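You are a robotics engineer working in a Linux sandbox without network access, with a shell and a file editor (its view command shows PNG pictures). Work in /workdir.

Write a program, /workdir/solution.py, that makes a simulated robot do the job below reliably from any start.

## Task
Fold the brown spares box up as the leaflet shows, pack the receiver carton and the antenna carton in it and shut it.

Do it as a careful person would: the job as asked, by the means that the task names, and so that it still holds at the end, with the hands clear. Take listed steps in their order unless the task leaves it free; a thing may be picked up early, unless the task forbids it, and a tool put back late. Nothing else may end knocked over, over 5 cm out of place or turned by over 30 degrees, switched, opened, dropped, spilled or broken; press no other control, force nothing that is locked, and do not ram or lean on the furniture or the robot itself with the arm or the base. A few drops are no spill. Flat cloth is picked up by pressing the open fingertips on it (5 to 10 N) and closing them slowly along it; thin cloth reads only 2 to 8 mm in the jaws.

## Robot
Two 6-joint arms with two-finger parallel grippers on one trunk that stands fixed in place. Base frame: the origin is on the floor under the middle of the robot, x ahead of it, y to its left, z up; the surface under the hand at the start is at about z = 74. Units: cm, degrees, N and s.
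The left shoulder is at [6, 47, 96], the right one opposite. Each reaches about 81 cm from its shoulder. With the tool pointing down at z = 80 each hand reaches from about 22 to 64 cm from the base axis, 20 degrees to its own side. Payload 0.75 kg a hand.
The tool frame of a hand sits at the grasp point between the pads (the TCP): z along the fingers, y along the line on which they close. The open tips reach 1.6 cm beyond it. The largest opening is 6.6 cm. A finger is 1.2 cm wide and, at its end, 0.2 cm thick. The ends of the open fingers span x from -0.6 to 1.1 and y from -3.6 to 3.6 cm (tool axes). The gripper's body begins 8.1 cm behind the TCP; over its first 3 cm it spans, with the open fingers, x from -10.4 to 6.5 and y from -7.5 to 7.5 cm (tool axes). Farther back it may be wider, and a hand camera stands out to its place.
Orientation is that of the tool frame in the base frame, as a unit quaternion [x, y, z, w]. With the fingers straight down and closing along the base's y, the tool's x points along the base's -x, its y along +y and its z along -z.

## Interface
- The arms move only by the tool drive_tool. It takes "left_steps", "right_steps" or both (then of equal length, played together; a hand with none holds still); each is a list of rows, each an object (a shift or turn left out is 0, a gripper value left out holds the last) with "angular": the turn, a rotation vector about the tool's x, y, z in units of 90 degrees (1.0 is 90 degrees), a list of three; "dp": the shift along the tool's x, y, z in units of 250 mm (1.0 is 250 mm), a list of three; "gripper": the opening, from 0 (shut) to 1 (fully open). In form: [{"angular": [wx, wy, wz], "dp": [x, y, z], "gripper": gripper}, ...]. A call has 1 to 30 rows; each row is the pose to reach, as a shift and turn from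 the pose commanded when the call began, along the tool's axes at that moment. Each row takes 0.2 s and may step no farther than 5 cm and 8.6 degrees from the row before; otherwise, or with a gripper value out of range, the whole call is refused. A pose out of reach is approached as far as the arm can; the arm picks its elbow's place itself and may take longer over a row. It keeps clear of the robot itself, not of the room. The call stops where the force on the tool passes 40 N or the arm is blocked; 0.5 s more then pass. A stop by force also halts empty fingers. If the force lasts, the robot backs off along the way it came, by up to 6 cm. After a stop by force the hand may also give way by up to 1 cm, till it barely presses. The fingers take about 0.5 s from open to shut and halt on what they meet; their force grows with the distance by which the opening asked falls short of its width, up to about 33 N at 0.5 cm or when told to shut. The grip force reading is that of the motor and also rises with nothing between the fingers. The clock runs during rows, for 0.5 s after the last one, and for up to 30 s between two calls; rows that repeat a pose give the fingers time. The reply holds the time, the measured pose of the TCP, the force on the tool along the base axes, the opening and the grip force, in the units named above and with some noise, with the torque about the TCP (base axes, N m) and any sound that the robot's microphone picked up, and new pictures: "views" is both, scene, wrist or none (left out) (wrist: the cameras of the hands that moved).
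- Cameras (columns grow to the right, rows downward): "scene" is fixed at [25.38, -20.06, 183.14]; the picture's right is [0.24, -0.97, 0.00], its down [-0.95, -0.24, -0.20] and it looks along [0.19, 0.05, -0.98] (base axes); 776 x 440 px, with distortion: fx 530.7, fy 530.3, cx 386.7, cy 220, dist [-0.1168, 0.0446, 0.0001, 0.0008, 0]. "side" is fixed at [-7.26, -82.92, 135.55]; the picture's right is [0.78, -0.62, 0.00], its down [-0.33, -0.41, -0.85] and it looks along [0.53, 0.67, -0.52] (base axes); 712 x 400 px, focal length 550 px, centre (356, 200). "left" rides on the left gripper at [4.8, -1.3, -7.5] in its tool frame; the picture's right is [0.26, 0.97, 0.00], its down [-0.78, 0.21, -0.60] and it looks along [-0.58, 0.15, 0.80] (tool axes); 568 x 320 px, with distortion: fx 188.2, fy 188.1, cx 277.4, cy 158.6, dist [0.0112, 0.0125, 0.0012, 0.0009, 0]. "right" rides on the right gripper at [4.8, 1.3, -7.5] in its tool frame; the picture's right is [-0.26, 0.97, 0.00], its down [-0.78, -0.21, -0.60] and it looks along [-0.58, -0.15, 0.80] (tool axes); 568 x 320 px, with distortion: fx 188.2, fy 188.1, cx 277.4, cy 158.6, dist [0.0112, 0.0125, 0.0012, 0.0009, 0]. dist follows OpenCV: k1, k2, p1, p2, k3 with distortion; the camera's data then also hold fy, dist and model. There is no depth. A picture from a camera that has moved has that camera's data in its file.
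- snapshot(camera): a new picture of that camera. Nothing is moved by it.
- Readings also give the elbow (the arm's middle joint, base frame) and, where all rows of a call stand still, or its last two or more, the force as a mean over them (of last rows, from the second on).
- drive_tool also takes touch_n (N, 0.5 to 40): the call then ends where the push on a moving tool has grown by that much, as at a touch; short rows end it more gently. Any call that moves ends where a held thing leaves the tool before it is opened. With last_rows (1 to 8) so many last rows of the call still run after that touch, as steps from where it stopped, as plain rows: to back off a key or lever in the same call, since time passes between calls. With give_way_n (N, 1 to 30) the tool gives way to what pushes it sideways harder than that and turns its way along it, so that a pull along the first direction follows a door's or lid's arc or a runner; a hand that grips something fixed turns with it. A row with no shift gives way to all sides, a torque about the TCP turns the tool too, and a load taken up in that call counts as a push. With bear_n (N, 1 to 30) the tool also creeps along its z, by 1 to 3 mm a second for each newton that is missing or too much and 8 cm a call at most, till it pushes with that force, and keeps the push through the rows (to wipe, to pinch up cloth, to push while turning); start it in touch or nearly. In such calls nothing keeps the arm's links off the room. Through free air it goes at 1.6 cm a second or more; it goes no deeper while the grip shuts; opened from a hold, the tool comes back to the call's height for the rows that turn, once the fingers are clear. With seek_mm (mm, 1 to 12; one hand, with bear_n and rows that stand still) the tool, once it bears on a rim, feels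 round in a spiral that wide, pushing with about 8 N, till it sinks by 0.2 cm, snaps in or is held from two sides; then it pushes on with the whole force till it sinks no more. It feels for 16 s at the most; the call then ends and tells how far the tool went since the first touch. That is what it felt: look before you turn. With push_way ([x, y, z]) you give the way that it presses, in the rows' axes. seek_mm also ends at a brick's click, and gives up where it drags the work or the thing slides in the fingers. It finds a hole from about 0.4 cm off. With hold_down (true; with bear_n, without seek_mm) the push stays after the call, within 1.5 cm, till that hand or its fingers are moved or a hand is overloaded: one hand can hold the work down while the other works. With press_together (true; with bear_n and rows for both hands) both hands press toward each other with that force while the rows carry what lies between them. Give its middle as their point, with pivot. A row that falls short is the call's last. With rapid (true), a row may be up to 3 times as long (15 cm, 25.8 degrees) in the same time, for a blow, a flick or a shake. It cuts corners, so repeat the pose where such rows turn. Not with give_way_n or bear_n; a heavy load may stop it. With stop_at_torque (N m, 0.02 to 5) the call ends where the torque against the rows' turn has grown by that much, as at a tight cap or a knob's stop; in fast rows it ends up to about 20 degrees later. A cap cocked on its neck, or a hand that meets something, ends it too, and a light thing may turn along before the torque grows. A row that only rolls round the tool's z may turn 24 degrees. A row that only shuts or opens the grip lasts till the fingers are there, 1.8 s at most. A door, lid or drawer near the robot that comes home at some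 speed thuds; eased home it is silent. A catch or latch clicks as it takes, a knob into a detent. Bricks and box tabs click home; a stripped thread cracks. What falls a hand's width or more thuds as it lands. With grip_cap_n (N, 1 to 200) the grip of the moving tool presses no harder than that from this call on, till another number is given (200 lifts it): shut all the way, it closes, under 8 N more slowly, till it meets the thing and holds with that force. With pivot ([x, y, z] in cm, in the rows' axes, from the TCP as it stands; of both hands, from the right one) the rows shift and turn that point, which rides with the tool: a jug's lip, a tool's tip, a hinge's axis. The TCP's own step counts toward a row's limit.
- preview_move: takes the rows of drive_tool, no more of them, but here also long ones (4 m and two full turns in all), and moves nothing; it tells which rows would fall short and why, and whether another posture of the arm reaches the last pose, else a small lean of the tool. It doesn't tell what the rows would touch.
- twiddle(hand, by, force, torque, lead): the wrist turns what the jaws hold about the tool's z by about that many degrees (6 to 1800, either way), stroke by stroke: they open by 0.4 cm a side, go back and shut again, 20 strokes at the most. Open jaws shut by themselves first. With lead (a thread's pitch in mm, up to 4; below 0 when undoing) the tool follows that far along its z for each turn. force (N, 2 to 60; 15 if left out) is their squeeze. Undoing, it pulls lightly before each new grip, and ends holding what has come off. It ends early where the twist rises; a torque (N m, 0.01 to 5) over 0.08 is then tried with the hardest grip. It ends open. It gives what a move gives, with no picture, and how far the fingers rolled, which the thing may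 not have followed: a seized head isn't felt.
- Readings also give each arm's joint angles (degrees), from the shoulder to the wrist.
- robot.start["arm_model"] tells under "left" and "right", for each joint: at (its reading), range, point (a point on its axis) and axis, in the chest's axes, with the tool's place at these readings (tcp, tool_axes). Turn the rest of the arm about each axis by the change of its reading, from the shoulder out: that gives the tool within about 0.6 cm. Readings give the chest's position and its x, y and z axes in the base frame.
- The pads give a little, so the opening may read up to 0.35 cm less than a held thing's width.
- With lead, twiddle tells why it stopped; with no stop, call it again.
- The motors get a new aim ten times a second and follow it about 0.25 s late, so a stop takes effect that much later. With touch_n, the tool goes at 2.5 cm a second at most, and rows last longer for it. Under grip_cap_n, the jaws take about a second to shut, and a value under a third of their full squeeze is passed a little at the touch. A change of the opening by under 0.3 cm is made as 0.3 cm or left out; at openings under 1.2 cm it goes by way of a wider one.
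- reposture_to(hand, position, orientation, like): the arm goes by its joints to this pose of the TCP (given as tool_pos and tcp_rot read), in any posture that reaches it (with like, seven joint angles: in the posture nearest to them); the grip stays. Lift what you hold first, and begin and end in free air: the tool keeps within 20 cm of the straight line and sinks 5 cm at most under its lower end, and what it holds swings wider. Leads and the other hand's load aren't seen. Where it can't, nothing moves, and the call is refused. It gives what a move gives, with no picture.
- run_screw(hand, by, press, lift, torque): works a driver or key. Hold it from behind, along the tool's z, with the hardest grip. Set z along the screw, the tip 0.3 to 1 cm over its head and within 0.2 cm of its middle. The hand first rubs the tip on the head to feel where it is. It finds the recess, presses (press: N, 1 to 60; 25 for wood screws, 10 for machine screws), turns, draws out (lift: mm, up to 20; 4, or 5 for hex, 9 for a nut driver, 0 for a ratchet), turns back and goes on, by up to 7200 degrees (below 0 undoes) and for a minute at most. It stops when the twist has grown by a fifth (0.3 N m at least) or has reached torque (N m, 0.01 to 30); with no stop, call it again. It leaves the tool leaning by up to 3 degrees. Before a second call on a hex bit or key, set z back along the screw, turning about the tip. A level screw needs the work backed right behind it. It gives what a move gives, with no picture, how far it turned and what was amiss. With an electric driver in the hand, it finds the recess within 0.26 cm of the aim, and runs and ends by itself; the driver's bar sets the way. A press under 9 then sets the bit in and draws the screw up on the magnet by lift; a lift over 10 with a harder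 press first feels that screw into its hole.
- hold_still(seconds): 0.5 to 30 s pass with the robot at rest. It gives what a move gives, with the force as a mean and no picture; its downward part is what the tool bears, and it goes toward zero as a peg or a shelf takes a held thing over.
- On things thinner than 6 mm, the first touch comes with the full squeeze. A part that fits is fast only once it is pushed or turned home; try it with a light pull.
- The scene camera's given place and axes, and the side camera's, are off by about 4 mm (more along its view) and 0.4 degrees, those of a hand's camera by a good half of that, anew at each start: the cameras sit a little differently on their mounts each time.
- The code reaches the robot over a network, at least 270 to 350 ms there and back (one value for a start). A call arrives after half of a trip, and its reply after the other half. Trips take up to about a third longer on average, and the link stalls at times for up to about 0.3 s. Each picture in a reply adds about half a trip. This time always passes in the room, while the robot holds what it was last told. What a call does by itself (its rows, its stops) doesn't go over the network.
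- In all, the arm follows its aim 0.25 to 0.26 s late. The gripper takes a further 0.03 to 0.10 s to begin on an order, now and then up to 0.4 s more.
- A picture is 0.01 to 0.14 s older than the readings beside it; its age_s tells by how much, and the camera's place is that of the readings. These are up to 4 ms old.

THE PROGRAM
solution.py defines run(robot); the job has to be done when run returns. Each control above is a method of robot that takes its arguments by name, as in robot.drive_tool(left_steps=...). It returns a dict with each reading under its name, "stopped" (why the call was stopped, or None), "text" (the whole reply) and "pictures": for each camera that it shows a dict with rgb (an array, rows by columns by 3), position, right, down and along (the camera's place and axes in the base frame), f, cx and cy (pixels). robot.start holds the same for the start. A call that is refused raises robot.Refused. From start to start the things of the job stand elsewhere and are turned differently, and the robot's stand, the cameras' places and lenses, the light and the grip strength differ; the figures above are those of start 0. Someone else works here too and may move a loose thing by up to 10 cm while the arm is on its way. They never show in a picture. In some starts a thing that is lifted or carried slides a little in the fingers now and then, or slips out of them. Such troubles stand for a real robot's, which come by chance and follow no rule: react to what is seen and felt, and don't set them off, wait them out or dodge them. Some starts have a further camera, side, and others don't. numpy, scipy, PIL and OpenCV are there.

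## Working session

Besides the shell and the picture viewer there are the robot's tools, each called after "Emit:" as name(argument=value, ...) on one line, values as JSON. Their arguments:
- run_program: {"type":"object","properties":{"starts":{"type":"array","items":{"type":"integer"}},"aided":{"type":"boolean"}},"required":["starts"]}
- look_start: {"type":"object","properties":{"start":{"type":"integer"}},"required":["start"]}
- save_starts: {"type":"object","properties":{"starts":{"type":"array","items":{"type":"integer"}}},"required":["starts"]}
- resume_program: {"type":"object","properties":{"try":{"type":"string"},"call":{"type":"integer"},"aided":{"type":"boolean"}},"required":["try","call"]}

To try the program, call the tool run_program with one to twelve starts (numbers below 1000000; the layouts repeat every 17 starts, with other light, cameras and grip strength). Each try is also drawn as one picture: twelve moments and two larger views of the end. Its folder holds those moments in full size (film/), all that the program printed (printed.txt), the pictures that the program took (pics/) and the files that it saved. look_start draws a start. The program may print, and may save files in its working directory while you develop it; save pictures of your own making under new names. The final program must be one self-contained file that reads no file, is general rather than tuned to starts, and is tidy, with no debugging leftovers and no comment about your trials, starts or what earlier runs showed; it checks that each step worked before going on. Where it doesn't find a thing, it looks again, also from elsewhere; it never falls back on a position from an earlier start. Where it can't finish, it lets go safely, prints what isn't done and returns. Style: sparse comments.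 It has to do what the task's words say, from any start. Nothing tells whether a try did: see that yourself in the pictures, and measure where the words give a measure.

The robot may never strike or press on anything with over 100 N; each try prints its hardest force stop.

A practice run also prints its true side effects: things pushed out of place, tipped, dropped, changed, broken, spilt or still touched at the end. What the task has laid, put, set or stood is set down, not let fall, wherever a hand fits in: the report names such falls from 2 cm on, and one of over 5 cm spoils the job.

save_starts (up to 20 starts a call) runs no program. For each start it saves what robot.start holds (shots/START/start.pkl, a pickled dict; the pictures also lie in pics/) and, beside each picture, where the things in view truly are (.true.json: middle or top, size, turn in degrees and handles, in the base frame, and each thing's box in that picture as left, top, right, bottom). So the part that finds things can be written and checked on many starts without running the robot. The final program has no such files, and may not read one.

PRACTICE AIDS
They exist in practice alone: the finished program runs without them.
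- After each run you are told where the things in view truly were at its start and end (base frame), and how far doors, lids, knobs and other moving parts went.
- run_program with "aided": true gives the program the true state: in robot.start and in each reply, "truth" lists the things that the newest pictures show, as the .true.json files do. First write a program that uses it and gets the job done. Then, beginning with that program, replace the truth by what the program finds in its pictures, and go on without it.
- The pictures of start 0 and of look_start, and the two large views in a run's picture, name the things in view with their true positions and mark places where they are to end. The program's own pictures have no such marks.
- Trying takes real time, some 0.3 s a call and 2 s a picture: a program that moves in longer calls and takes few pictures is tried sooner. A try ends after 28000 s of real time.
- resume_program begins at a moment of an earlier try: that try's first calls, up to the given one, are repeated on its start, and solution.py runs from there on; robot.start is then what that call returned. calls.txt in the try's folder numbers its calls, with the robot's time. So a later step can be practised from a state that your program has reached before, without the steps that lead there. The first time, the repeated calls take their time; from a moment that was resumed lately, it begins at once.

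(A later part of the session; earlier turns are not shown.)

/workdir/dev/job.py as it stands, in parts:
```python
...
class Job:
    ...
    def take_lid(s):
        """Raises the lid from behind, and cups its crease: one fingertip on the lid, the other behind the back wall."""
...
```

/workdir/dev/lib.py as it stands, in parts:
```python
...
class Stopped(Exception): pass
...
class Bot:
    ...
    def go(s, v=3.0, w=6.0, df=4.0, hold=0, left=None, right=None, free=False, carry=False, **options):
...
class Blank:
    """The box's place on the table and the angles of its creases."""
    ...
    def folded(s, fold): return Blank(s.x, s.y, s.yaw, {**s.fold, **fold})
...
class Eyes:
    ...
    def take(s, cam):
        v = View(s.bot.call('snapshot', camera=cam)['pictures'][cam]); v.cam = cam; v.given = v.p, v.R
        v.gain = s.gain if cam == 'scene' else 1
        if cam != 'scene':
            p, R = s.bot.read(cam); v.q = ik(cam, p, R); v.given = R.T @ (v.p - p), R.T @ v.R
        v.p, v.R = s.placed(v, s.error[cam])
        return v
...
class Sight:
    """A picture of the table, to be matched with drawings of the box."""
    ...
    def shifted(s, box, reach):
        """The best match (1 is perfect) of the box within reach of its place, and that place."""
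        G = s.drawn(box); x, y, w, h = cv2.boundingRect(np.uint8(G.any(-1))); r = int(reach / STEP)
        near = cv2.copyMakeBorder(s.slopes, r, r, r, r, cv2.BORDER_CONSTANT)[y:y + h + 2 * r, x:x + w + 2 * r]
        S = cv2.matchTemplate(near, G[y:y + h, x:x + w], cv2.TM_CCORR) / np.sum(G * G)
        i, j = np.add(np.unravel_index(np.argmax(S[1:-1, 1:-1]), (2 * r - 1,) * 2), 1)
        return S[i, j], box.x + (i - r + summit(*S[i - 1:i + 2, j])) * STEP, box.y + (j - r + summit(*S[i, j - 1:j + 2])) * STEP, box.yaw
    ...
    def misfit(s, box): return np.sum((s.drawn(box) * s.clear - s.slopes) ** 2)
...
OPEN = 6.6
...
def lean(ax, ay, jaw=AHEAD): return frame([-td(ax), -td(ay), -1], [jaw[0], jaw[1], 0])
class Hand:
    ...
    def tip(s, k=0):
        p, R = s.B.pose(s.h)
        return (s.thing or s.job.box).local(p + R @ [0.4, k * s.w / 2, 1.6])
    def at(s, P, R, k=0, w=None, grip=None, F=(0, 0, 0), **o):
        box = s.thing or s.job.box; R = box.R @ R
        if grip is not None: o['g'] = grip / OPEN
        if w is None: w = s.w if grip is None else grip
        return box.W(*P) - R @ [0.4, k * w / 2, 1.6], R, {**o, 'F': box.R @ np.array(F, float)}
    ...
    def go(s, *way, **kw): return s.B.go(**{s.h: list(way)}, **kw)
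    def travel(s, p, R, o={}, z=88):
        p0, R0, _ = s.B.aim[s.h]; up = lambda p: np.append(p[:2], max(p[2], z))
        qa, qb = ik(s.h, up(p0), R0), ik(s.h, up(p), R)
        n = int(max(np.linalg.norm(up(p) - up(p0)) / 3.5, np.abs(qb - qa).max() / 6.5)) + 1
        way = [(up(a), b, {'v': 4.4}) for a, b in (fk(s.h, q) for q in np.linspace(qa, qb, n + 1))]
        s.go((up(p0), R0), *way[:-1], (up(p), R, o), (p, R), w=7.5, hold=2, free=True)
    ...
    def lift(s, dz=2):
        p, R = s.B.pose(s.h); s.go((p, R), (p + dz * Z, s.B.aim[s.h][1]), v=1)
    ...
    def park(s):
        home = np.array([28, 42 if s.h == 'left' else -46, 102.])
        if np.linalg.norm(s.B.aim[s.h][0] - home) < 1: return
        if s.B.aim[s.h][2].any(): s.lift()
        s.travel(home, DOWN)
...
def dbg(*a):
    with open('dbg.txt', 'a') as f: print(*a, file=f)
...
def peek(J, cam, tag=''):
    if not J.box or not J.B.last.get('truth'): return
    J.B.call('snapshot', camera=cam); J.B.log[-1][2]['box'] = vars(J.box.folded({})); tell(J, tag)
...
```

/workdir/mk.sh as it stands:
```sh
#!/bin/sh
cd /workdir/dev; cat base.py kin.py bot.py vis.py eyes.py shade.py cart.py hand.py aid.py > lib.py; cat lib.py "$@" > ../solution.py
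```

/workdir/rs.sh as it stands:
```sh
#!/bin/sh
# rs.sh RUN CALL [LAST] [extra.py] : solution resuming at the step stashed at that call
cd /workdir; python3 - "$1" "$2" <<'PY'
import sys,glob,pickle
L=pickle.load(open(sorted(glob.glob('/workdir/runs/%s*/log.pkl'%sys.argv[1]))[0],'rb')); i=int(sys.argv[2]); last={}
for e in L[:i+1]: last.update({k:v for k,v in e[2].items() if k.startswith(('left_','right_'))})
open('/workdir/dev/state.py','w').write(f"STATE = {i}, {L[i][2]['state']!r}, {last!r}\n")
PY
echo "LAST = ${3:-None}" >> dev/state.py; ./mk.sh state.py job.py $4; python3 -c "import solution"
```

Emit:
run_program(starts=[1701,1702,1703,1704,1705,1706,1707,1708], aided=false)

```text
start 1701: the program ran to its end; ended at 1678 s after 646 calls; force stops 0; side effects: none; picture: runs/077_start1701/film.png
truly, at the start (base frame, cm): brown spares box middle [31.5, -18.0, 74.1], turned -158.0 degrees; receiver carton middle [28.6, 20.9, 74.8], turned -101.0 degrees; brown spares box inside top [31.5, -18.1, 74.3], turned -158.0 degrees; antenna carton middle [39.2, 14.9, 74.8], turned 54.0 degrees; brown spares box front wall middle [27.1, -7.3, 74.1], turned to -0.0 degrees (shut 90.0, open 0.0); brown spares box wall top middle [25.9, -4.3, 74.1], turned to -0.0 degrees (shut 90.0, open 0.0); brown spares box right front ear middle [17.0, -11.7, 74.1], turned to -0.0 degrees (shut 90.0, open 0.0); brown spares box inner wall middle [24.7, -1.4, 74.1], turned to -0.0 degrees (shut 90.0, open 0.0); brown spares box right side middle [21.2, -22.1, 74.1], turned to -0.0 degrees (shut 90.0, open 0.0); brown spares box left front ear middle [37.4, -3.4, 74.1], turned to -0.0 degrees (shut 90.0, open 0.0); brown spares box left side middle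 [41.7, -13.8, 74.1], turned to -0.0 degrees (shut 90.0, open 0.0); brown spares box back wall middle [35.8, -28.7, 74.1], turned to -0.0 degrees (shut 90.0, open 0.0); brown spares box right back ear middle [25.5, -32.5, 74.1], turned to 0.0 degrees (shut 90.0, open 0.0); brown spares box left back ear middle [45.9, -24.3, 74.1], turned to 0.0 degrees (shut 90.0, open 0.0); grey cell spacer middle [44.0, 38.5, 75.0], turned -90.0 degrees; blue pack lid middle [52.7, 38.5, 75.7], turned -90.0 degrees
truly, at the end (base frame, cm): brown spares box middle [39.1, 8.2, 74.1], turned 179.0 degrees; receiver carton middle [38.6, 5.1, 75.1], turned 0.0 degrees; brown spares box inside top [39.1, 8.0, 74.3], turned 179.0 degrees; antenna carton middle [38.6, 11.0, 75.1], turned 179.0 degrees; grey cell spacer middle [44.0, 38.5, 75.0], turned -90.0 degrees; cell holder middle [46.0, 57.0, 79.4], turned -90.0 degrees; brown spares box wall top middle [39.3, 16.6, 79.8], turned to 91.1 degrees (shut 90.0, open 0.0); brown spares box right front ear middle [34.0, 16.7, 77.0], turned to 89.6 degrees (shut 90.0, open 0.0); blue pack lid middle [52.7, 38.5, 75.7], turned -90.0 degrees; brown spares box front wall middle [39.3, 16.9, 77.0], turned to 89.5 degrees (shut 90.0, open 0.0); brown spares box inner wall middle [39.3, 16.2, 77.0], turned to 88.2 degrees (shut 90.0, open 0.0); brown spares box lid flap middle [39.3, 15.7, 77.0], turned to 86.1 degrees (shut 90.0, open 0.0); gold thumb nut middle [54.2, 50.8, 74.6], turned -90.0 degrees; brown spares box left front ear middle [44.5, 16.4, 77.0], turned to 89.6 degrees (shut 90.0, open 0.0); orange t-shirt middle [38.3, -77.2, 78.0], its own corners (two of the hem, then the upper outer ends) [[39.3, -65.5, 74.2], [40.2, -78.3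, 74.2], [27.9, -67.1, 74.2], [45.4, -69.9, 74.1]], the middle of its top edge [35.9, -90.6, 74.5], 13% lying open; orange fuse middle [59.7, 39.5, 75.9], turned -90.0 degrees
truly, parts that move: brown spares box front wall turns from 90 (shut) to 0 (open) degrees: -0 at the start, -0.2 to 90.5 on the way, 89.5 at the end; brown spares box wall top turns from 90 (shut) to 0 (open) degrees: -0 at the start, -0.1 to 97.5 on the way, 91.1 at the end; brown spares box right front ear turns from 90 (shut) to 0 (open) degrees: -0 at the start, -5.2 to 148.1 on the way, 89.6 at the end; brown spares box inner wall turns from 90 (shut) to 0 (open) degrees: -0 at the start, -0 to 105.8 on the way, 88.2 at the end; brown spares box right side turns from 90 (shut) to 0 (open) degrees: -0 at the start, -0 to 137.2 on the way, 89.5 at the end; brown spares box left front ear turns from 90 (shut) to 0 (open) degrees: -0 at the start, -1.3 to 145.4 on the way, 89.6 at the end; brown spares box left side turns from 90 (shut) to 0 (open) degrees: -0 at the start, -0 to 132.9 on the way, 89.5 at the end; brown spares box back wall turns from 90 (shut) to 0 (open) degrees: -0 at the start, -0.6 to 90.4 on the way, 87.9 at the end

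start 1702: the program ran to its end; ended at 1740 s after 678 calls; force stops 0; side effects: none; picture: runs/077_start1702/film.png
truly, at the start (base frame, cm): brown spares box middle [47.4, -14.1, 74.1], turned -164.0 degrees; receiver carton middle [35.0, 14.6, 74.8], turned 133.0 degrees; brown spares box inside top [47.5, -14.3, 74.3], turned -164.0 degrees; antenna carton middle [45.8, 18.1, 74.8], turned -105.0 degrees; brown spares box inner wall middle [42.4, 3.0, 74.1], turned to -0.0 degrees (shut 90.0, open 0.0); brown spares box wall top middle [43.3, 0.0, 74.1], turned to -0.0 degrees (shut 90.0, open 0.0); brown spares box right side middle [36.8, -17.2, 74.1], turned to -0.0 degrees (shut 90.0, open 0.0); brown spares box front wall middle [44.2, -3.1, 74.1], turned to -0.0 degrees (shut 90.0, open 0.0); brown spares box right front ear middle [33.7, -6.4, 74.1], turned to -0.0 degrees (shut 90.0, open 0.0); brown spares box right back ear middle [40.0, -28.0, 74.1], turned to 0.0 degrees (shut 90.0, open 0.0); brown spares box back wall middle [50.6, -25.2, 74.1], turned to -0.0 degrees (shut 90.0, open 0.0); brown spares box left front ear middle [54.8, -0.2, 74.1], turned to -0.0 degrees (shut 90.0, open 0.0); brown spares box right lid wing middle [44.3, -38.9, 74.1], turned to 0.0 degrees (shut 90.0, open 0.0); brown spares box lid middle [53.7, -35.8, 74.1], turned to 0.0 degrees (shut 90.0, open 0.0); brown spares box left side middle [58.0, -11.1, 74.1], turned to -0.0 degrees (shut 90.0, open 0.0); brown spares box left back ear middle [61.1, -21.9, 74.1], turned to 0.0 degrees (shut 90.0, open 0.0)
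truly, at the end (base frame, cm): brown spares box middle [38.6, 8.8, 74.1], turned 178.0 degrees; receiver carton middle [38.4, 5.4, 75.1], turned 179.0 degrees; brown spares box inside top [38.6, 8.6, 74.3], turned 178.0 degrees; antenna carton middle [38.3, 11.4, 75.1], turned -2.0 degrees; brown spares box wall top middle [38.9, 17.1, 79.9], turned to 89.4 degrees (shut 90.0, open 0.0); brown spares box right front ear middle [33.7, 17.3, 77.0], turned to 89.6 degrees (shut 90.0, open 0.0); brown spares box front wall middle [38.9, 17.5, 77.0], turned to 89.5 degrees (shut 90.0, open 0.0); brown spares box inner wall middle [38.9, 16.7, 77.0], turned to 89.9 degrees (shut 90.0, open 0.0); brown spares box lid flap middle [38.9, 16.3, 77.2], turned to 86.8 degrees (shut 90.0, open 0.0); grey cell spacer middle [54.0, 38.5, 75.0], turned -90.0 degrees; brown spares box left front ear middle [44.1, 17.0, 77.0], turned to 89.6 degrees (shut 90.0, open 0.0); cell holder middle [56.0, 57.0, 79.4], turned -90.0 degrees; brown spares box right side middle [30.5, 9.0, 77.0], turned to 89.4 degrees (shut 90.0, open 0.0); brown spares box right lid wing middle [30.9, 8.6, 77.5], turned to 88.5 degrees (shut 90.0, open 0.0); brown spares box lid middle [38.6, 8.1, 79.7], turned to 93.1 degrees (shut 90.0, open 0.0); blue pack lid middle [62.7, 38.5, 75.7], turned -90.0 degrees
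truly, parts that move: brown spares box inner wall turns from 90 (shut) to 0 (open) degrees: -0 at the start, -0 to 110.6 on the way, 89.9 at the end; brown spares box wall top turns from 90 (shut) to 0 (open) degrees: -0 at the start, -0.1 to 97.5 on the way, 89.4 at the end; brown spares box right side turns from 90 (shut) to 0 (open) degrees: -0 at the start, -0 to 136.1 on the way, 89.4 at the end; brown spares box front wall turns from 90 (shut) to 0 (open) degrees: -0 at the start, -0.2 to 90.5 on the way, 89.5 at the end; brown spares box right front ear turns from 90 (shut) to 0 (open) degrees: -0 at the start, -3.2 to 145.4 on the way, 89.6 at the end; brown spares box right back ear turns from 90 (shut) to 0 (open) degrees: 0 at the start, -3.2 to 157.1 on the way, 89.5 at the end; brown spares box back wall turns from 90 (shut) to 0 (open) degrees: -0 at the start, -0.8 to 90.4 on the way, 87.8 at the end; brown spares box left front ear turns from 90 (shut) to 0 (open) degrees: -0 at the start, -0 to 145.1 on the way, 89.6 at the end
Trouble (put the receiver carton aside): the receiver carton is not in the jaws

start 1703: the program ran to its end; ended at 1729 s after 696 calls; force stops 0; side effects: none; picture: runs/077_start1703/film.png
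truly, at the start (base frame, cm): brown spares box middle [37.5, -23.3, 74.1], turned 169.0 degrees; receiver carton middle [28.2, 14.7, 74.8], turned -81.0 degrees; brown spares box inside top [37.5, -23.5, 74.3], turned 169.0 degrees; antenna carton middle [43.1, 16.7, 74.8], turned -75.0 degrees; brown spares box left side middle [48.4, -25.4, 74.1], turned to -0.0 degrees (shut 90.0, open 0.0); brown spares box back wall middle [35.4, -34.7, 74.1], turned to -0.0 degrees (shut 90.0, open 0.0); brown spares box front wall middle [39.7, -12.0, 74.1], turned to -0.0 degrees (shut 90.0, open 0.0); brown spares box left back ear middle [46.2, -36.5, 74.1], turned to 0.0 degrees (shut 90.0, open 0.0); brown spares box right side middle [26.7, -21.3, 74.1], turned to -0.0 degrees (shut 90.0, open 0.0); brown spares box left front ear middle [50.4, -14.3, 74.1], turned to -0.0 degrees (shut 90.0, open 0.0); brown spares box wall top middle [40.3, -8.9, 74.1], turned to -0.0 degrees (shut 90.0, open 0.0); brown spares box inner wall middle [40.9, -5.8, 74.1], turned to -0.0 degrees (shut 90.0, open 0.0); brown spares box right back ear middle [24.6, -32.4, 74.1], turned to 0.0 degrees (shut 90.0, open 0.0); brown spares box right front ear middle [28.8, -10.2, 74.1], turned to -0.0 degrees (shut 90.0, open 0.0); box leaflet middle [66.0, -17.5, 87.3], turned -90.0 degrees; brown spares box lid middle [33.3, -45.5, 74.1], turned to 0.0 degrees (shut 90.0, open 0.0)
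truly, at the end (base frame, cm): brown spares box middle [39.8, 7.5, 74.1], turned 175.0 degrees; receiver carton middle [38.9, 4.5, 75.1], turned -5.0 degrees; brown spares box inside top [39.8, 7.4, 74.3], turned 175.0 degrees; antenna carton middle [39.5, 10.4, 75.1], turned -5.0 degrees; grey cell spacer middle [49.0, 33.5, 75.0], turned -90.0 degrees; cell holder middle [51.0, 52.0, 79.4], turned -90.0 degrees; brown spares box wall top middle [40.5, 15.8, 79.9], turned to 89.8 degrees (shut 90.0, open 0.0); brown spares box right front ear middle [35.3, 16.3, 77.0], turned to 89.6 degrees (shut 90.0, open 0.0); brown spares box front wall middle [40.6, 16.2, 77.0], turned to 89.5 degrees (shut 90.0, open 0.0); brown spares box inner wall middle [40.5, 15.5, 77.0], turned to 89.5 degrees (shut 90.0, open 0.0); brown spares box lid flap middle [40.5, 15.0, 77.0], turned to 86.1 degrees (shut 90.0, open 0.0); brown spares box left front ear middle [45.7, 15.3, 77.0], turned to 89.6 degrees (shut 90.0, open 0.0); blue pack lid middle [57.7, 33.5, 75.7], turned -90.0 degrees; lithium cell middle [48.5, 68.7, 77.9], turned 90.0 degrees; gold thumb nut middle [59.2, 45.8, 74.6], turned -90.0 degrees; brown spares box right side middle [31.6, 8.3, 77.0], turned to 89.6 degrees (shut 90.0, open 0.0)
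truly, parts that move: brown spares box left side turns from 90 (shut) to 0 (open) degrees: -0 at the start, -0 to 134.1 on the way, 89.6 at the end; brown spares box back wall turns from 90 (shut) to 0 (open) degrees: -0 at the start, -0.1 to 90.4 on the way, 88 at the end; brown spares box front wall turns from 90 (shut) to 0 (open) degrees: -0 at the start, -0.5 to 90.5 on the way, 89.5 at the end; brown spares box left back ear turns from 90 (shut) to 0 (open) degrees: 0 at the start, -0.1 to 158.2 on the way, 89.6 at the end; brown spares box right side turns from 90 (shut) to 0 (open) degrees: -0 at the start, -0 to 135 on the way, 89.6 at the end; brown spares box left front ear turns from 90 (shut) to 0 (open) degrees: -0 at the start, -0.1 to 145.7 on the way, 89.6 at the end; brown spares box wall top turns from 90 (shut) to 0 (open) degrees: -0 at the start, -0.2 to 98 on the way, 89.8 at the end; brown spares box inner wall turns from 90 (shut) to 0 (open) degrees: -0 at the start, -0 to 106.6 on the way, 89.5 at the end
Trouble (fold the far wing in): the card slipped out of the pinch

start 1704: the program ran to its end; ended at 1914 s after 762 calls; force stops 0; side effects: none; picture: runs/077_start1704/film.png
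truly, at the start (base frame, cm): brown spares box middle [47.3, -31.5, 74.2], turned 166.0 degrees; receiver carton middle [34.9, 8.1, 74.8], turned -129.0 degrees; brown spares box inside top [47.3, -31.7, 74.3], turned 166.0 degrees; antenna carton middle [45.0, 4.9, 74.8], turned 84.0 degrees; brown spares box right side middle [36.6, -28.8, 74.1], turned to -0.0 degrees (shut 90.0, open 0.0); brown spares box right front ear middle [39.5, -17.9, 74.2], turned to -0.0 degrees (shut 90.0, open 0.0); brown spares box right back ear middle [33.8, -39.7, 74.1], turned to 0.0 degrees (shut 90.0, open 0.0); brown spares box front wall middle [50.2, -20.4, 74.1], turned to -0.0 degrees (shut 90.0, open 0.0); brown spares box wall top middle [51.0, -17.3, 74.1], turned to 0.0 degrees (shut 90.0, open 0.0); brown spares box inner wall middle [51.8, -14.3, 74.1], turned to 0.0 degrees (shut 90.0, open 0.0); brown spares box back wall middle [44.4, -42.7, 74.2], turned to 0.0 degrees (shut 90.0, open 0.0); brown spares box left side middle [58.0, -34.3, 74.1], turned to -0.0 degrees (shut 90.0, open 0.0); brown spares box left front ear middle [60.8, -23.4, 74.2], turned to -0.0 degrees (shut 90.0, open 0.0); brown spares box right lid wing middle [32.0, -51.2, 74.2], turned to 0.0 degrees (shut 90.0, open 0.0); brown spares box left back ear middle [55.1, -45.2, 74.1], turned to 0.0 degrees (shut 90.0, open 0.0); brown spares box lid middle [41.7, -53.4, 74.2], turned to -0.0 degrees (shut 90.0, open 0.0)
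truly, at the end (base frame, cm): brown spares box middle [39.3, 7.7, 74.1], turned -179.0 degrees; receiver carton middle [38.7, 4.6, 75.1], turned 2.0 degrees; brown spares box inside top [39.3, 7.5, 74.3], turned -179.0 degrees; antenna carton middle [38.6, 10.5, 75.1], turned -179.0 degrees; brown spares box wall top middle [39.1, 16.1, 79.9], turned to 90.3 degrees (shut 90.0, open 0.0); brown spares box right front ear middle [33.9, 16.0, 77.0], turned to 89.6 degrees (shut 90.0, open 0.0); brown spares box front wall middle [39.1, 16.4, 77.0], turned to 89.5 degrees (shut 90.0, open 0.0); brown spares box inner wall middle [39.2, 15.7, 77.0], turned to 89.0 degrees (shut 90.0, open 0.0); brown spares box lid flap middle [39.2, 15.2, 76.8], turned to 85.6 degrees (shut 90.0, open 0.0); cell holder middle [56.0, 47.0, 79.4], turned -90.0 degrees; brown spares box left front ear middle [44.4, 16.1, 77.0], turned to 89.6 degrees (shut 90.0, open 0.0); grey cell spacer middle [54.0, 28.5, 75.0], turned -90.0 degrees; lithium cell middle [53.5, 63.7, 77.9], turned 90.0 degrees; brown spares box right side middle [31.1, 7.6, 77.0], turned to 89.6 degrees (shut 90.0, open 0.0); brown spares box right lid wing middle [31.5, 7.1, 77.3], turned to 88.4 degrees (shut 90.0, open 0.0); brown spares box lid middle [39.3, 7.0, 79.5], turned to 94.3 degrees (shut 90.0, open 0.0)
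truly, parts that move: brown spares box right side turns from 90 (shut) to 0 (open) degrees: -0 at the start, -0 to 134.3 on the way, 89.6 at the end; brown spares box right front ear turns from 90 (shut) to 0 (open) degrees: -0 at the start, -0.3 to 152.8 on the way, 89.6 at the end; brown spares box right back ear turns from 90 (shut) to 0 (open) degrees: 0 at the start, -0.3 to 163.9 on the way, 89.5 at the end; brown spares box front wall turns from 90 (shut) to 0 (open) degrees: -0 at the start, -0.7 to 90.5 on the way, 89.5 at the end; brown spares box wall top turns from 90 (shut) to 0 (open) degrees: 0 at the start, -0.1 to 95.9 on the way, 90.3 at the end; brown spares box inner wall turns from 90 (shut) to 0 (open) degrees: 0 at the start, 0 to 110.4 on the way, 89 at the end; brown spares box back wall turns from 90 (shut) to 0 (open) degrees: 0 at the start, -0.2 to 90.4 on the way, 87.9 at the end; brown spares box left side turns from 90 (shut) to 0 (open) degrees: -0 at the start, -0 to 134.7 on the way, 89.6 at the end
Trouble (put the receiver carton aside): the receiver carton is not in the jaws
Trouble (fold the far side up): the card slipped out of the pinch
Trouble (fold the far wing in): the card slipped out of the pinch

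start 1705: the program ran to its end; ended at 1738 s after 649 calls; force stops 0; side effects: none; picture: runs/077_start1705/film.png
truly, at the start (base frame, cm): brown spares box middle [49.6, -15.7, 74.1], turned 179.0 degrees; receiver carton middle [38.9, 11.6, 74.8], turned 9.0 degrees; brown spares box inside top [49.6, -15.9, 74.3], turned 179.0 degrees; antenna carton middle [53.1, 12.2, 74.8], turned -152.0 degrees; brown spares box right side middle [38.6, -15.4, 74.1], turned to -0.0 degrees (shut 90.0, open 0.0); lithium cell middle [58.5, 73.7, 77.9], turned 90.0 degrees; brown spares box right back ear middle [38.3, -26.7, 74.1], turned to 0.0 degrees (shut 90.0, open 0.0); brown spares box right front ear middle [38.8, -4.2, 74.1], turned to -0.0 degrees (shut 90.0, open 0.0); lithium cell middle [58.5, 78.5, 77.9], turned 90.0 degrees; lithium cell middle [63.3, 73.7, 77.9], turned 90.0 degrees; cell holder middle [61.0, 57.0, 79.4], turned -90.0 degrees; lithium cell middle [63.3, 78.5, 77.9], turned 90.0 degrees; brown spares box back wall middle [49.3, -27.2, 74.1], turned to -0.0 degrees (shut 90.0, open 0.0); brown spares box front wall middle [49.8, -4.2, 74.1], turned to -0.0 degrees (shut 90.0, open 0.0); brown spares box wall top middle [49.9, -1.0, 74.1], turned to -0.0 degrees (shut 90.0, open 0.0); brown spares box right lid wing middle [39.1, -38.3, 74.1], turned to 0.0 degrees (shut 90.0, open 0.0)
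truly, at the end (base frame, cm): brown spares box middle [39.0, 7.5, 74.1], turned -177.0 degrees; receiver carton middle [38.8, 4.3, 75.1], turned 3.0 degrees; brown spares box inside top [39.0, 7.4, 74.3], turned -177.0 degrees; antenna carton middle [38.2, 10.4, 75.1], turned -177.0 degrees; brown spares box wall top middle [38.6, 15.9, 79.9], turned to 89.5 degrees (shut 90.0, open 0.0); brown spares box right front ear middle [33.3, 15.6, 77.0], turned to 89.6 degrees (shut 90.0, open 0.0); brown spares box front wall middle [38.5, 16.2, 77.0], turned to 89.5 degrees (shut 90.0, open 0.0); brown spares box inner wall middle [38.6, 15.5, 77.0], turned to 89.8 degrees (shut 90.0, open 0.0); brown spares box lid flap middle [38.6, 15.0, 76.9], turned to 85.9 degrees (shut 90.0, open 0.0); brown spares box left front ear middle [43.8, 16.1, 77.0], turned to 89.6 degrees (shut 90.0, open 0.0); grey cell spacer middle [59.0, 38.5, 75.0], turned -90.0 degrees; brown spares box right side middle [30.9, 7.1, 77.0], turned to 89.6 degrees (shut 90.0, open 0.0); brown spares box right lid wing middle [31.3, 6.7, 77.4], turned to 88.2 degrees (shut 90.0, open 0.0); brown spares box lid middle [39.1, 6.8, 79.6], turned to 93.9 degrees (shut 90.0, open 0.0); cell holder middle [61.0, 57.0, 79.4], turned -90.0 degrees
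truly, parts that move: brown spares box right side turns from 90 (shut) to 0 (open) degrees: -0 at the start, -0 to 133.8 on the way, 89.6 at the end; brown spares box right back ear turns from 90 (shut) to 0 (open) degrees: 0 at the start, 0 to 163 on the way, 89.6 at the end; brown spares box right front ear turns from 90 (shut) to 0 (open) degrees: -0 at the start, -0.1 to 149.9 on the way, 89.6 at the end; brown spares box back wall turns from 90 (shut) to 0 (open) degrees: -0 at the start, -0.4 to 90.4 on the way, 87.9 at the end; brown spares box front wall turns from 90 (shut) to 0 (open) degrees: -0 at the start, -0.4 to 90.5 on the way, 89.5 at the end; brown spares box wall top turns from 90 (shut) to 0 (open) degrees: -0 at the start, -0.1 to 97.1 on the way, 89.5 at the end; brown spares box right lid wing turns from 90 (shut) to 0 (open) degrees: 0 at the start, 0 to 158.2 on the way, 88.2 at the end; brown spares box inner wall turns from 90 (shut) to 0 (open) degrees: -0 at the start, -0 to 109.3 on the way, 89.8 at the end
Trouble (shut the lid): the lid sprang open
Trouble (shut the lid): the lid sprang open
Trouble (shut the lid): the lid sprang open
Trouble (shut the lid): the lid sprang open
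Not done: shut the lid

start 1706: the program ran to its end; ended at 1785 s after 705 calls; force stops 0; side effects: none; picture: runs/077_start1706/film.png
truly, at the start (base frame, cm): brown spares box middle [40.8, -3.2, 74.1], turned 145.0 degrees; receiver carton middle [31.0, 24.7, 74.8], turned 65.0 degrees; brown spares box inside top [40.7, -3.4, 74.3], turned 145.0 degrees; antenna carton middle [43.6, 30.9, 74.8], turned -27.0 degrees; brown spares box back wall middle [34.3, -12.7, 74.1], turned to -0.0 degrees (shut 90.0, open 0.0); brown spares box right side middle [31.7, 3.0, 74.1], turned to -0.0 degrees (shut 90.0, open 0.0); brown spares box right back ear middle [25.3, -6.3, 74.1], turned to 0.0 degrees (shut 90.0, open 0.0); brown spares box left side middle [49.9, -9.5, 74.1], turned to -0.0 degrees (shut 90.0, open 0.0); brown spares box left back ear middle [43.5, -18.8, 74.1], turned to 0.0 degrees (shut 90.0, open 0.0); brown spares box front wall middle [47.3, 6.2, 74.1], turned to -0.0 degrees (shut 90.0, open 0.0); brown spares box lid middle [28.0, -21.8, 74.1], turned to 0.0 degrees (shut 90.0, open 0.0); brown spares box right front ear middle [38.1, 12.3, 74.1], turned to -0.0 degrees (shut 90.0, open 0.0); brown spares box right lid wing middle [19.6, -16.5, 74.1], turned to 0.0 degrees (shut 90.0, open 0.0); brown spares box wall top middle [49.1, 8.9, 74.1], turned to -0.0 degrees (shut 90.0, open 0.0); brown spares box left front ear middle [56.2, -0.2, 74.1], turned to -0.0 degrees (shut 90.0, open 0.0); brown spares box left lid wing middle [36.0, -27.7, 74.1], turned to 0.0 degrees (shut 90.0, open 0.0)
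truly, at the end (base frame, cm): brown spares box middle [39.8, 8.5, 74.1], turned 180.0 degrees; brown spares box inside top [39.8, 8.3, 74.3], turned 180.0 degrees; antenna carton middle [39.5, 11.3, 75.1], turned 0.0 degrees; grey cell spacer middle [49.0, 48.5, 75.0], turned -90.0 degrees; brown spares box wall top middle [39.9, 16.8, 79.9], turned to 85.3 degrees (shut 90.0, open 0.0); orange t-shirt middle [43.3, -67.2, 78.0], its own corners (two of the hem, then the upper outer ends) [[44.3, -55.5, 74.2], [45.2, -68.3, 74.2], [32.9, -57.1, 74.2], [50.4, -59.9, 74.1]], the middle of its top edge [40.9, -80.6, 74.5], 13% lying open; brown spares box right front ear middle [34.6, 16.8, 77.0], turned to 89.6 degrees (shut 90.0, open 0.0); brown spares box front wall middle [39.9, 17.2, 77.0], turned to 89.5 degrees (shut 90.0, open 0.0); brown spares box inner wall middle [39.9, 16.4, 77.1], turned to 93.9 degrees (shut 90.0, open 0.0); brown spares box lid flap middle [39.9, 16.0, 77.0], turned to 86.1 degrees (shut 90.0, open 0.0); brown spares box left front ear middle [45.1, 16.8, 77.0], turned to 89.6 degrees (shut 90.0, open 0.0); blue pack lid middle [57.7, 48.5, 75.7], turned -90.0 degrees; brown spares box right side middle [31.7, 8.5, 77.0], turned to 89.5 degrees (shut 90.0, open 0.0); brown spares box right lid wing middle [32.1, 8.1, 77.4], turned to 88.2 degrees (shut 90.0, open 0.0); brown spares box lid middle [39.8, 7.8, 79.6], turned to 93.8 degrees (shut 90.0, open 0.0); cell holder middle [51.0, 67.0, 79.4], turned -90.0 degrees
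truly, parts that move: brown spares box back wall turns from 90 (shut) to 0 (open) degrees: -0 at the start, -0.1 to 90.4 on the way, 87.9 at the end; brown spares box right side turns from 90 (shut) to 0 (open) degrees: -0 at the start, -0 to 135 on the way, 89.5 at the end; brown spares box right back ear turns from 90 (shut) to 0 (open) degrees: 0 at the start, -1.3 to 162.7 on the way, 89.5 at the end; brown spares box left side turns from 90 (shut) to 0 (open) degrees: -0 at the start, -0 to 134.3 on the way, 89.5 at the end; brown spares box left back ear turns from 90 (shut) to 0 (open) degrees: 0 at the start, -1.8 to 160.2 on the way, 89.5 at the end; brown spares box front wall turns from 90 (shut) to 0 (open) degrees: -0 at the start, -0.4 to 90.5 on the way, 89.5 at the end; brown spares box lid turns from 90 (shut) to 0 (open) degrees: 0 at the start, -2.5 to 93.8 on the way, 93.8 at the end; brown spares box right front ear turns from 90 (shut) to 0 (open) degrees: -0 at the start, -1.4 to 151.4 on the way, 89.6 at the end

start 1707: the program ran to its end; ended at 1706 s after 676 calls; force stops 0; side effects: none; picture: runs/077_start1707/film.png
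truly, at the start (base frame, cm): brown spares box middle [46.0, -11.4, 74.1], turned -175.0 degrees; receiver carton middle [38.5, 20.7, 74.8], turned -95.0 degrees; brown spares box inside top [46.1, -11.5, 74.3], turned -175.0 degrees; antenna carton middle [50.5, 18.5, 74.8], turned 127.0 degrees; brown spares box right side middle [35.1, -12.3, 74.1], turned to -0.0 degrees (shut 90.0, open 0.0); brown spares box inner wall middle [44.5, 6.4, 74.1], turned to -0.0 degrees (shut 90.0, open 0.0); brown spares box right back ear middle [36.1, -23.5, 74.1], turned to 0.0 degrees (shut 90.0, open 0.0); brown spares box right front ear middle [34.1, -1.1, 74.1], turned to -0.0 degrees (shut 90.0, open 0.0); brown spares box wall top middle [44.8, 3.3, 74.1], turned to -0.0 degrees (shut 90.0, open 0.0); brown spares box front wall middle [45.1, 0.1, 74.1], turned to -0.0 degrees (shut 90.0, open 0.0); brown spares box back wall middle [47.0, -22.8, 74.1], turned to -0.0 degrees (shut 90.0, open 0.0); brown spares box right lid wing middle [38.1, -35.0, 74.1], turned to 0.0 degrees (shut 90.0, open 0.0); brown spares box left side middle [57.0, -10.4, 74.1], turned to -0.0 degrees (shut 90.0, open 0.0); brown spares box left front ear middle [56.0, 0.8, 74.1], turned to -0.0 degrees (shut 90.0, open 0.0); brown spares box lid middle [48.0, -33.8, 74.1], turned to 0.0 degrees (shut 90.0, open 0.0); brown spares box left back ear middle [58.0, -21.6, 74.1], turned to 0.0 degrees (shut 90.0, open 0.0)
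truly, at the end (base frame, cm): brown spares box middle [39.0, 7.4, 74.1], turned 179.0 degrees; receiver carton middle [38.4, 4.2, 75.1], turned -1.0 degrees; brown spares box inside top [39.0, 7.2, 74.3], turned 179.0 degrees; antenna carton middle [38.7, 10.1, 75.1], turned 179.0 degrees; brown spares box wall top middle [39.2, 15.7, 79.9], turned to 89.7 degrees (shut 90.0, open 0.0); brown spares box right front ear middle [34.0, 15.9, 77.0], turned to 89.6 degrees (shut 90.0, open 0.0); brown spares box front wall middle [39.2, 16.1, 77.0], turned to 89.5 degrees (shut 90.0, open 0.0); grey cell spacer middle [54.0, 38.5, 75.0], turned -90.0 degrees; brown spares box inner wall middle [39.2, 15.4, 77.0], turned to 89.6 degrees (shut 90.0, open 0.0); brown spares box lid flap middle [39.2, 14.9, 76.9], turned to 85.6 degrees (shut 90.0, open 0.0); brown spares box left front ear middle [44.4, 15.6, 77.0], turned to 89.6 degrees (shut 90.0, open 0.0); cell holder middle [56.0, 57.0, 79.4], turned -90.0 degrees; brown spares box right side middle [30.8, 7.6, 77.0], turned to 89.6 degrees (shut 90.0, open 0.0); brown spares box right lid wing middle [31.3, 7.1, 77.3], turned to 89.6 degrees (shut 90.0, open 0.0); brown spares box lid middle [39.0, 6.7, 79.5], turned to 94.2 degrees (shut 90.0, open 0.0); blue pack lid middle [62.7, 38.5, 75.7], turned -90.0 degrees
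truly, parts that move: brown spares box right side turns from 90 (shut) to 0 (open) degrees: -0 at the start, -0 to 135.7 on the way, 89.6 at the end; brown spares box inner wall turns from 90 (shut) to 0 (open) degrees: -0 at the start, -0 to 104 on the way, 89.6 at the end; brown spares box right back ear turns from 90 (shut) to 0 (open) degrees: 0 at the start, -2.4 to 163.7 on the way, 89.5 at the end; brown spares box right front ear turns from 90 (shut) to 0 (open) degrees: -0 at the start, -2.4 to 150.9 on the way, 89.6 at the end; brown spares box wall top turns from 90 (shut) to 0 (open) degrees: -0 at the start, -0.1 to 97.6 on the way, 89.7 at the end; brown spares box front wall turns from 90 (shut) to 0 (open) degrees: -0 at the start, -0.2 to 90.5 on the way, 89.5 at the end; brown spares box back wall turns from 90 (shut) to 0 (open) degrees: -0 at the start, -0.2 to 90.4 on the way, 87.9 at the end; brown spares box right lid wing turns from 90 (shut) to 0 (open) degrees: 0 at the start, 0 to 162 on the way, 89.6 at the end
Trouble (fold the far side up): the card slipped out of the pinch

start 1708: the program ran to its end; ended at 1645 s after 648 calls; force stops 0; side effects: none; picture: runs/077_start1708/film.png
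truly, at the start (base frame, cm): brown spares box middle [35.1, -14.1, 74.1], turned -164.0 degrees; receiver carton middle [30.6, 17.0, 74.8], turned -62.0 degrees; brown spares box inside top [35.1, -14.3, 74.3], turned -164.0 degrees; antenna carton middle [41.8, 20.4, 74.8], turned -101.0 degrees; brown spares box inner wall middle [30.1, 3.0, 74.1], turned to -0.0 degrees (shut 90.0, open 0.0); brown spares box back wall middle [38.3, -25.2, 74.1], turned to -0.0 degrees (shut 90.0, open 0.0); brown spares box wall top middle [30.9, 0.0, 74.1], turned to -0.0 degrees (shut 90.0, open 0.0); brown spares box left side middle [45.6, -11.0, 74.1], turned to -0.0 degrees (shut 90.0, open 0.0); brown spares box left back ear middle [48.8, -21.8, 74.1], turned to 0.0 degrees (shut 90.0, open 0.0); brown spares box right side middle [24.5, -17.2, 74.1], turned to -0.0 degrees (shut 90.0, open 0.0); brown spares box left front ear middle [42.5, -0.2, 74.1], turned to -0.0 degrees (shut 90.0, open 0.0); brown spares box front wall middle [31.8, -3.0, 74.1], turned to -0.0 degrees (shut 90.0, open 0.0); brown spares box right back ear middle [27.7, -28.0, 74.1], turned to 0.0 degrees (shut 90.0, open 0.0); brown spares box lid middle [41.4, -35.7, 74.1], turned to 0.0 degrees (shut 90.0, open 0.0); brown spares box right front ear middle [21.4, -6.4, 74.1], turned to -0.0 degrees (shut 90.0, open 0.0); brown spares box left lid wing middle [51.0, -33.3, 74.1], turned to 0.0 degrees (shut 90.0, open 0.0)
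truly, at the end (base frame, cm): brown spares box middle [39.1, 7.7, 74.1], turned 178.0 degrees; receiver carton middle [38.4, 4.6, 75.1], turned -2.0 degrees; brown spares box inside top [39.1, 7.5, 74.3], turned 178.0 degrees; antenna carton middle [38.3, 10.9, 75.1], turned -1.0 degrees; grey cell spacer middle [49.0, 38.5, 75.0], turned -90.0 degrees; brown spares box wall top middle [39.4, 16.0, 79.9], turned to 90.0 degrees (shut 90.0, open 0.0); brown spares box right front ear middle [34.1, 16.2, 77.0], turned to 89.6 degrees (shut 90.0, open 0.0); brown spares box front wall middle [39.4, 16.4, 77.0], turned to 89.5 degrees (shut 90.0, open 0.0); cell holder middle [51.0, 57.0, 79.4], turned -90.0 degrees; brown spares box inner wall middle [39.4, 15.6, 77.0], turned to 89.3 degrees (shut 90.0, open 0.0); brown spares box lid flap middle [39.3, 15.2, 76.8], turned to 85.6 degrees (shut 90.0, open 0.0); brown spares box left front ear middle [44.6, 15.8, 77.0], turned to 89.6 degrees (shut 90.0, open 0.0); blue pack lid middle [57.7, 38.5, 75.7], turned -90.0 degrees; brown spares box right side middle [30.9, 7.9, 77.0], turned to 89.6 degrees (shut 90.0, open 0.0); gold thumb nut middle [59.2, 50.8, 74.6], turned -90.0 degrees; brown spares box right lid wing middle [31.4, 7.5, 77.3], turned to 89.4 degrees (shut 90.0, open 0.0)
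truly, parts that move: brown spares box inner wall turns from 90 (shut) to 0 (open) degrees: -0 at the start, -0 to 107.4 on the way, 89.3 at the end; brown spares box back wall turns from 90 (shut) to 0 (open) degrees: -0 at the start, -0.2 to 90.4 on the way, 87.9 at the end; brown spares box wall top turns from 90 (shut) to 0 (open) degrees: -0 at the start, -0.1 to 97.8 on the way, 90 at the end; brown spares box left side turns from 90 (shut) to 0 (open) degrees: -0 at the start, -0 to 134.8 on the way, 89.6 at the end; brown spares box left back ear turns from 90 (shut) to 0 (open) degrees: 0 at the start, -1 to 160.4 on the way, 89.5 at the end; brown spares box right side turns from 90 (shut) to 0 (open) degrees: -0 at the start, -0 to 134.2 on the way, 89.6 at the end; brown spares box left front ear turns from 90 (shut) to 0 (open) degrees: -0 at the start, -1 to 146.6 on the way, 89.6 at the end; brown spares box front wall turns from 90 (shut) to 0 (open) degrees: -0 at the start, -0.5 to 90.5 on the way, 89.5 at the end
```

```bash
cd /workdir; python3 dev/brief.py 077_start1705 'shut the lid' | cut -c1-200; for r in 1701 1702 1703 1704 1706 1707 1708; do echo $r $(grep -h "watch" runs/077_start$r/dbg.txt | sed 's/watch//; s/|//' | tr '\n' ';'); done; grep -h "gain" runs/077*/dbg.txt | tr '\n' ' '
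```

```text
#### /workdir/runs/077_start1705
== [585] shut the lid
[605] watch 89 62 62 in by -284 
[612] watch 89 78 92 in by 38 
[622] watch 89 78 92 in by 28 
!! [622] the lid sprang open
[623] look 0.96 
  believed {'SF': 89, 'SN': 89, 'inn': 92, 'ENb': 89, 'EFb': 89, 'ENf': 90, 'EFf': 90, 'fro': 90, 'top': 88, 'fla': 92, 'WF': 91, 'WN': 91, 'bac': 89, 'lid': 78}
[624] watch 89 78 92 in by 32 
[631] watch 89 78 92 in by 24 
!! [631] the lid sprang open
[632] look 0.95 
  believed {'SF': 89, 'SN': 89, 'inn': 92, 'ENb': 89, 'EFb': 89, 'ENf': 90, 'EFf': 90, 'fro': 90, 'top': 88, 'fla': 92, 'WF': 91, 'WN': 91, 'bac': 89, 'lid': 78}
[633] watch 89 78 92 in by 33 
[640] watch 89 78 92 in by 28 
!! [640] the lid sprang open
[641] look 0.95 
  believed {'SF': 89, 'SN': 89, 'inn': 92, 'ENb': 89, 'EFb': 89, 'ENf': 90, 'EFf': 90, 'fro': 90, 'top': 88, 'fla': 92, 'WF': 91, 'WN': 91, 'bac': 89, 'lid': 78}
[642] watch 89 78 92 in by 28 
[649] watch 89 78 92 in by 27 
!! [649] the lid sprang open
1701 [629] 89 62 62 in by -267 ;[636] 89 90 92 in by 18 ;[646] 89 94 92 in by 118 ;
1702 [661] 89 66 62 in by -344 ;[668] 89 82 92 in by 28 ;[678] 89 94 92 in by 52 ;
1703 [679] 83 70 62 in by -258 ;[686] 89 74 92 in by 32 ;[696] 89 94 92 in by 53 ;
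1704 [745] 89 66 50 in by -215 ;[752] 89 94 92 in by 117 ;[762] 89 94 92 in by 197 ;
1706 [688] 89 62 62 in by -412 ;[695] 89 86 92 in by 31 ;[705] 89 94 92 in by 70 ;
1707 [659] 89 62 50 in by -266 ;[666] 89 94 92 in by 79 ;[676] 89 94 92 in by 135 ;
1708 [630] 89 66 50 in by -399 ;[638] 89 94 92 in by 126 ;[648] 89 94 92 in by 96 ;
  gain 1.0   gain 1.018934   gain 1.0737597   gain 1.0   gain 1.0   gain 1.0   gain 1.0   gain 1.1854528   gain 1.0   gain 1.0   gain 1.2855474   gain 1.0359837   gain 1.0   gain 1.0   gain 1.259409   gain 1.2853701 
```

View /workdir/runs/077_start1705/film.png

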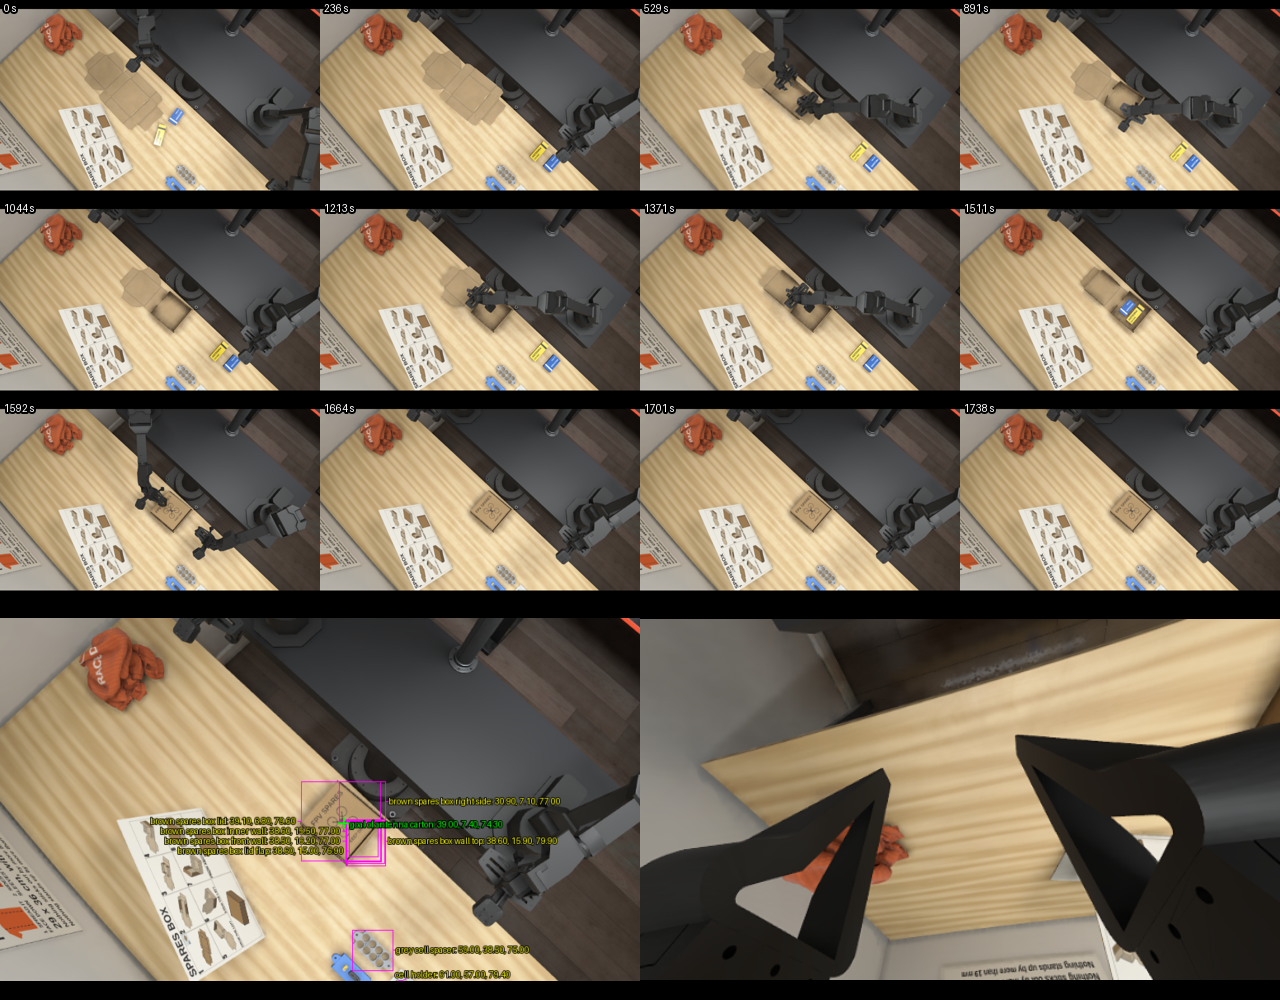

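```bash
cd /workdir; cat > dev/x_lid.py <<'EOF'
def tour(s, tag):
    for i, (P, R) in enumerate([((11, -10, 13), lean(0, 0)), ((11, -16, 10), lean(0, 0)), ((6, -20, 9), lean(0, -20)), ((0, -17, 9), lean(0, -24))]):
        s.L.travel(*s.L.at(P, R, grip=OPEN), z=90); view = s.eyes.take('left'); sight = Sight(view, s.edge)
        boxes = [s.box.folded(dict(back=89, flap=90, lid=a)) for a in range(70, 95, 4)]
        fits = np.array([sight.misfit(Blank(*sight.shifted(b, 1)[1:], b.fold)) for b in boxes])
        pickle.dump((view, vars(s.box), s.edge), open(f'v_{tag}{i}.pkl', 'wb'))
        dbg(tag, i, np.int32(fits - fits.min())); peek(s, 'scene', 'true')
def shut(s):
    L, R = s.L, s.R; T = lean(0, -15)
    s.take_lid()
    if not any(map(s.tuck, range(3))): raise Stopped('the flap did not go in')
    R.lift(1.5); R.go(R.at(R.tip() + [0, 3, 4], lean(0, 35), grip=OPEN)); R.park()
    tour(s, 'a')
    L.travel(*L.at((0, -14, 14), T, grip=0)); L.go(L.at((0, -6, 11), T), hold=1, free=True)
    L.go(L.at((0, -6.3, 6.0), T, F=-2 * Z), v=.3, hold=3); L.lift(5)
    tour(s, 'b'); L.park()
Job.shut = shut
EOF
./rs.sh 077_start1705 585 20 x_lid.py
```

```text
(no output)
```

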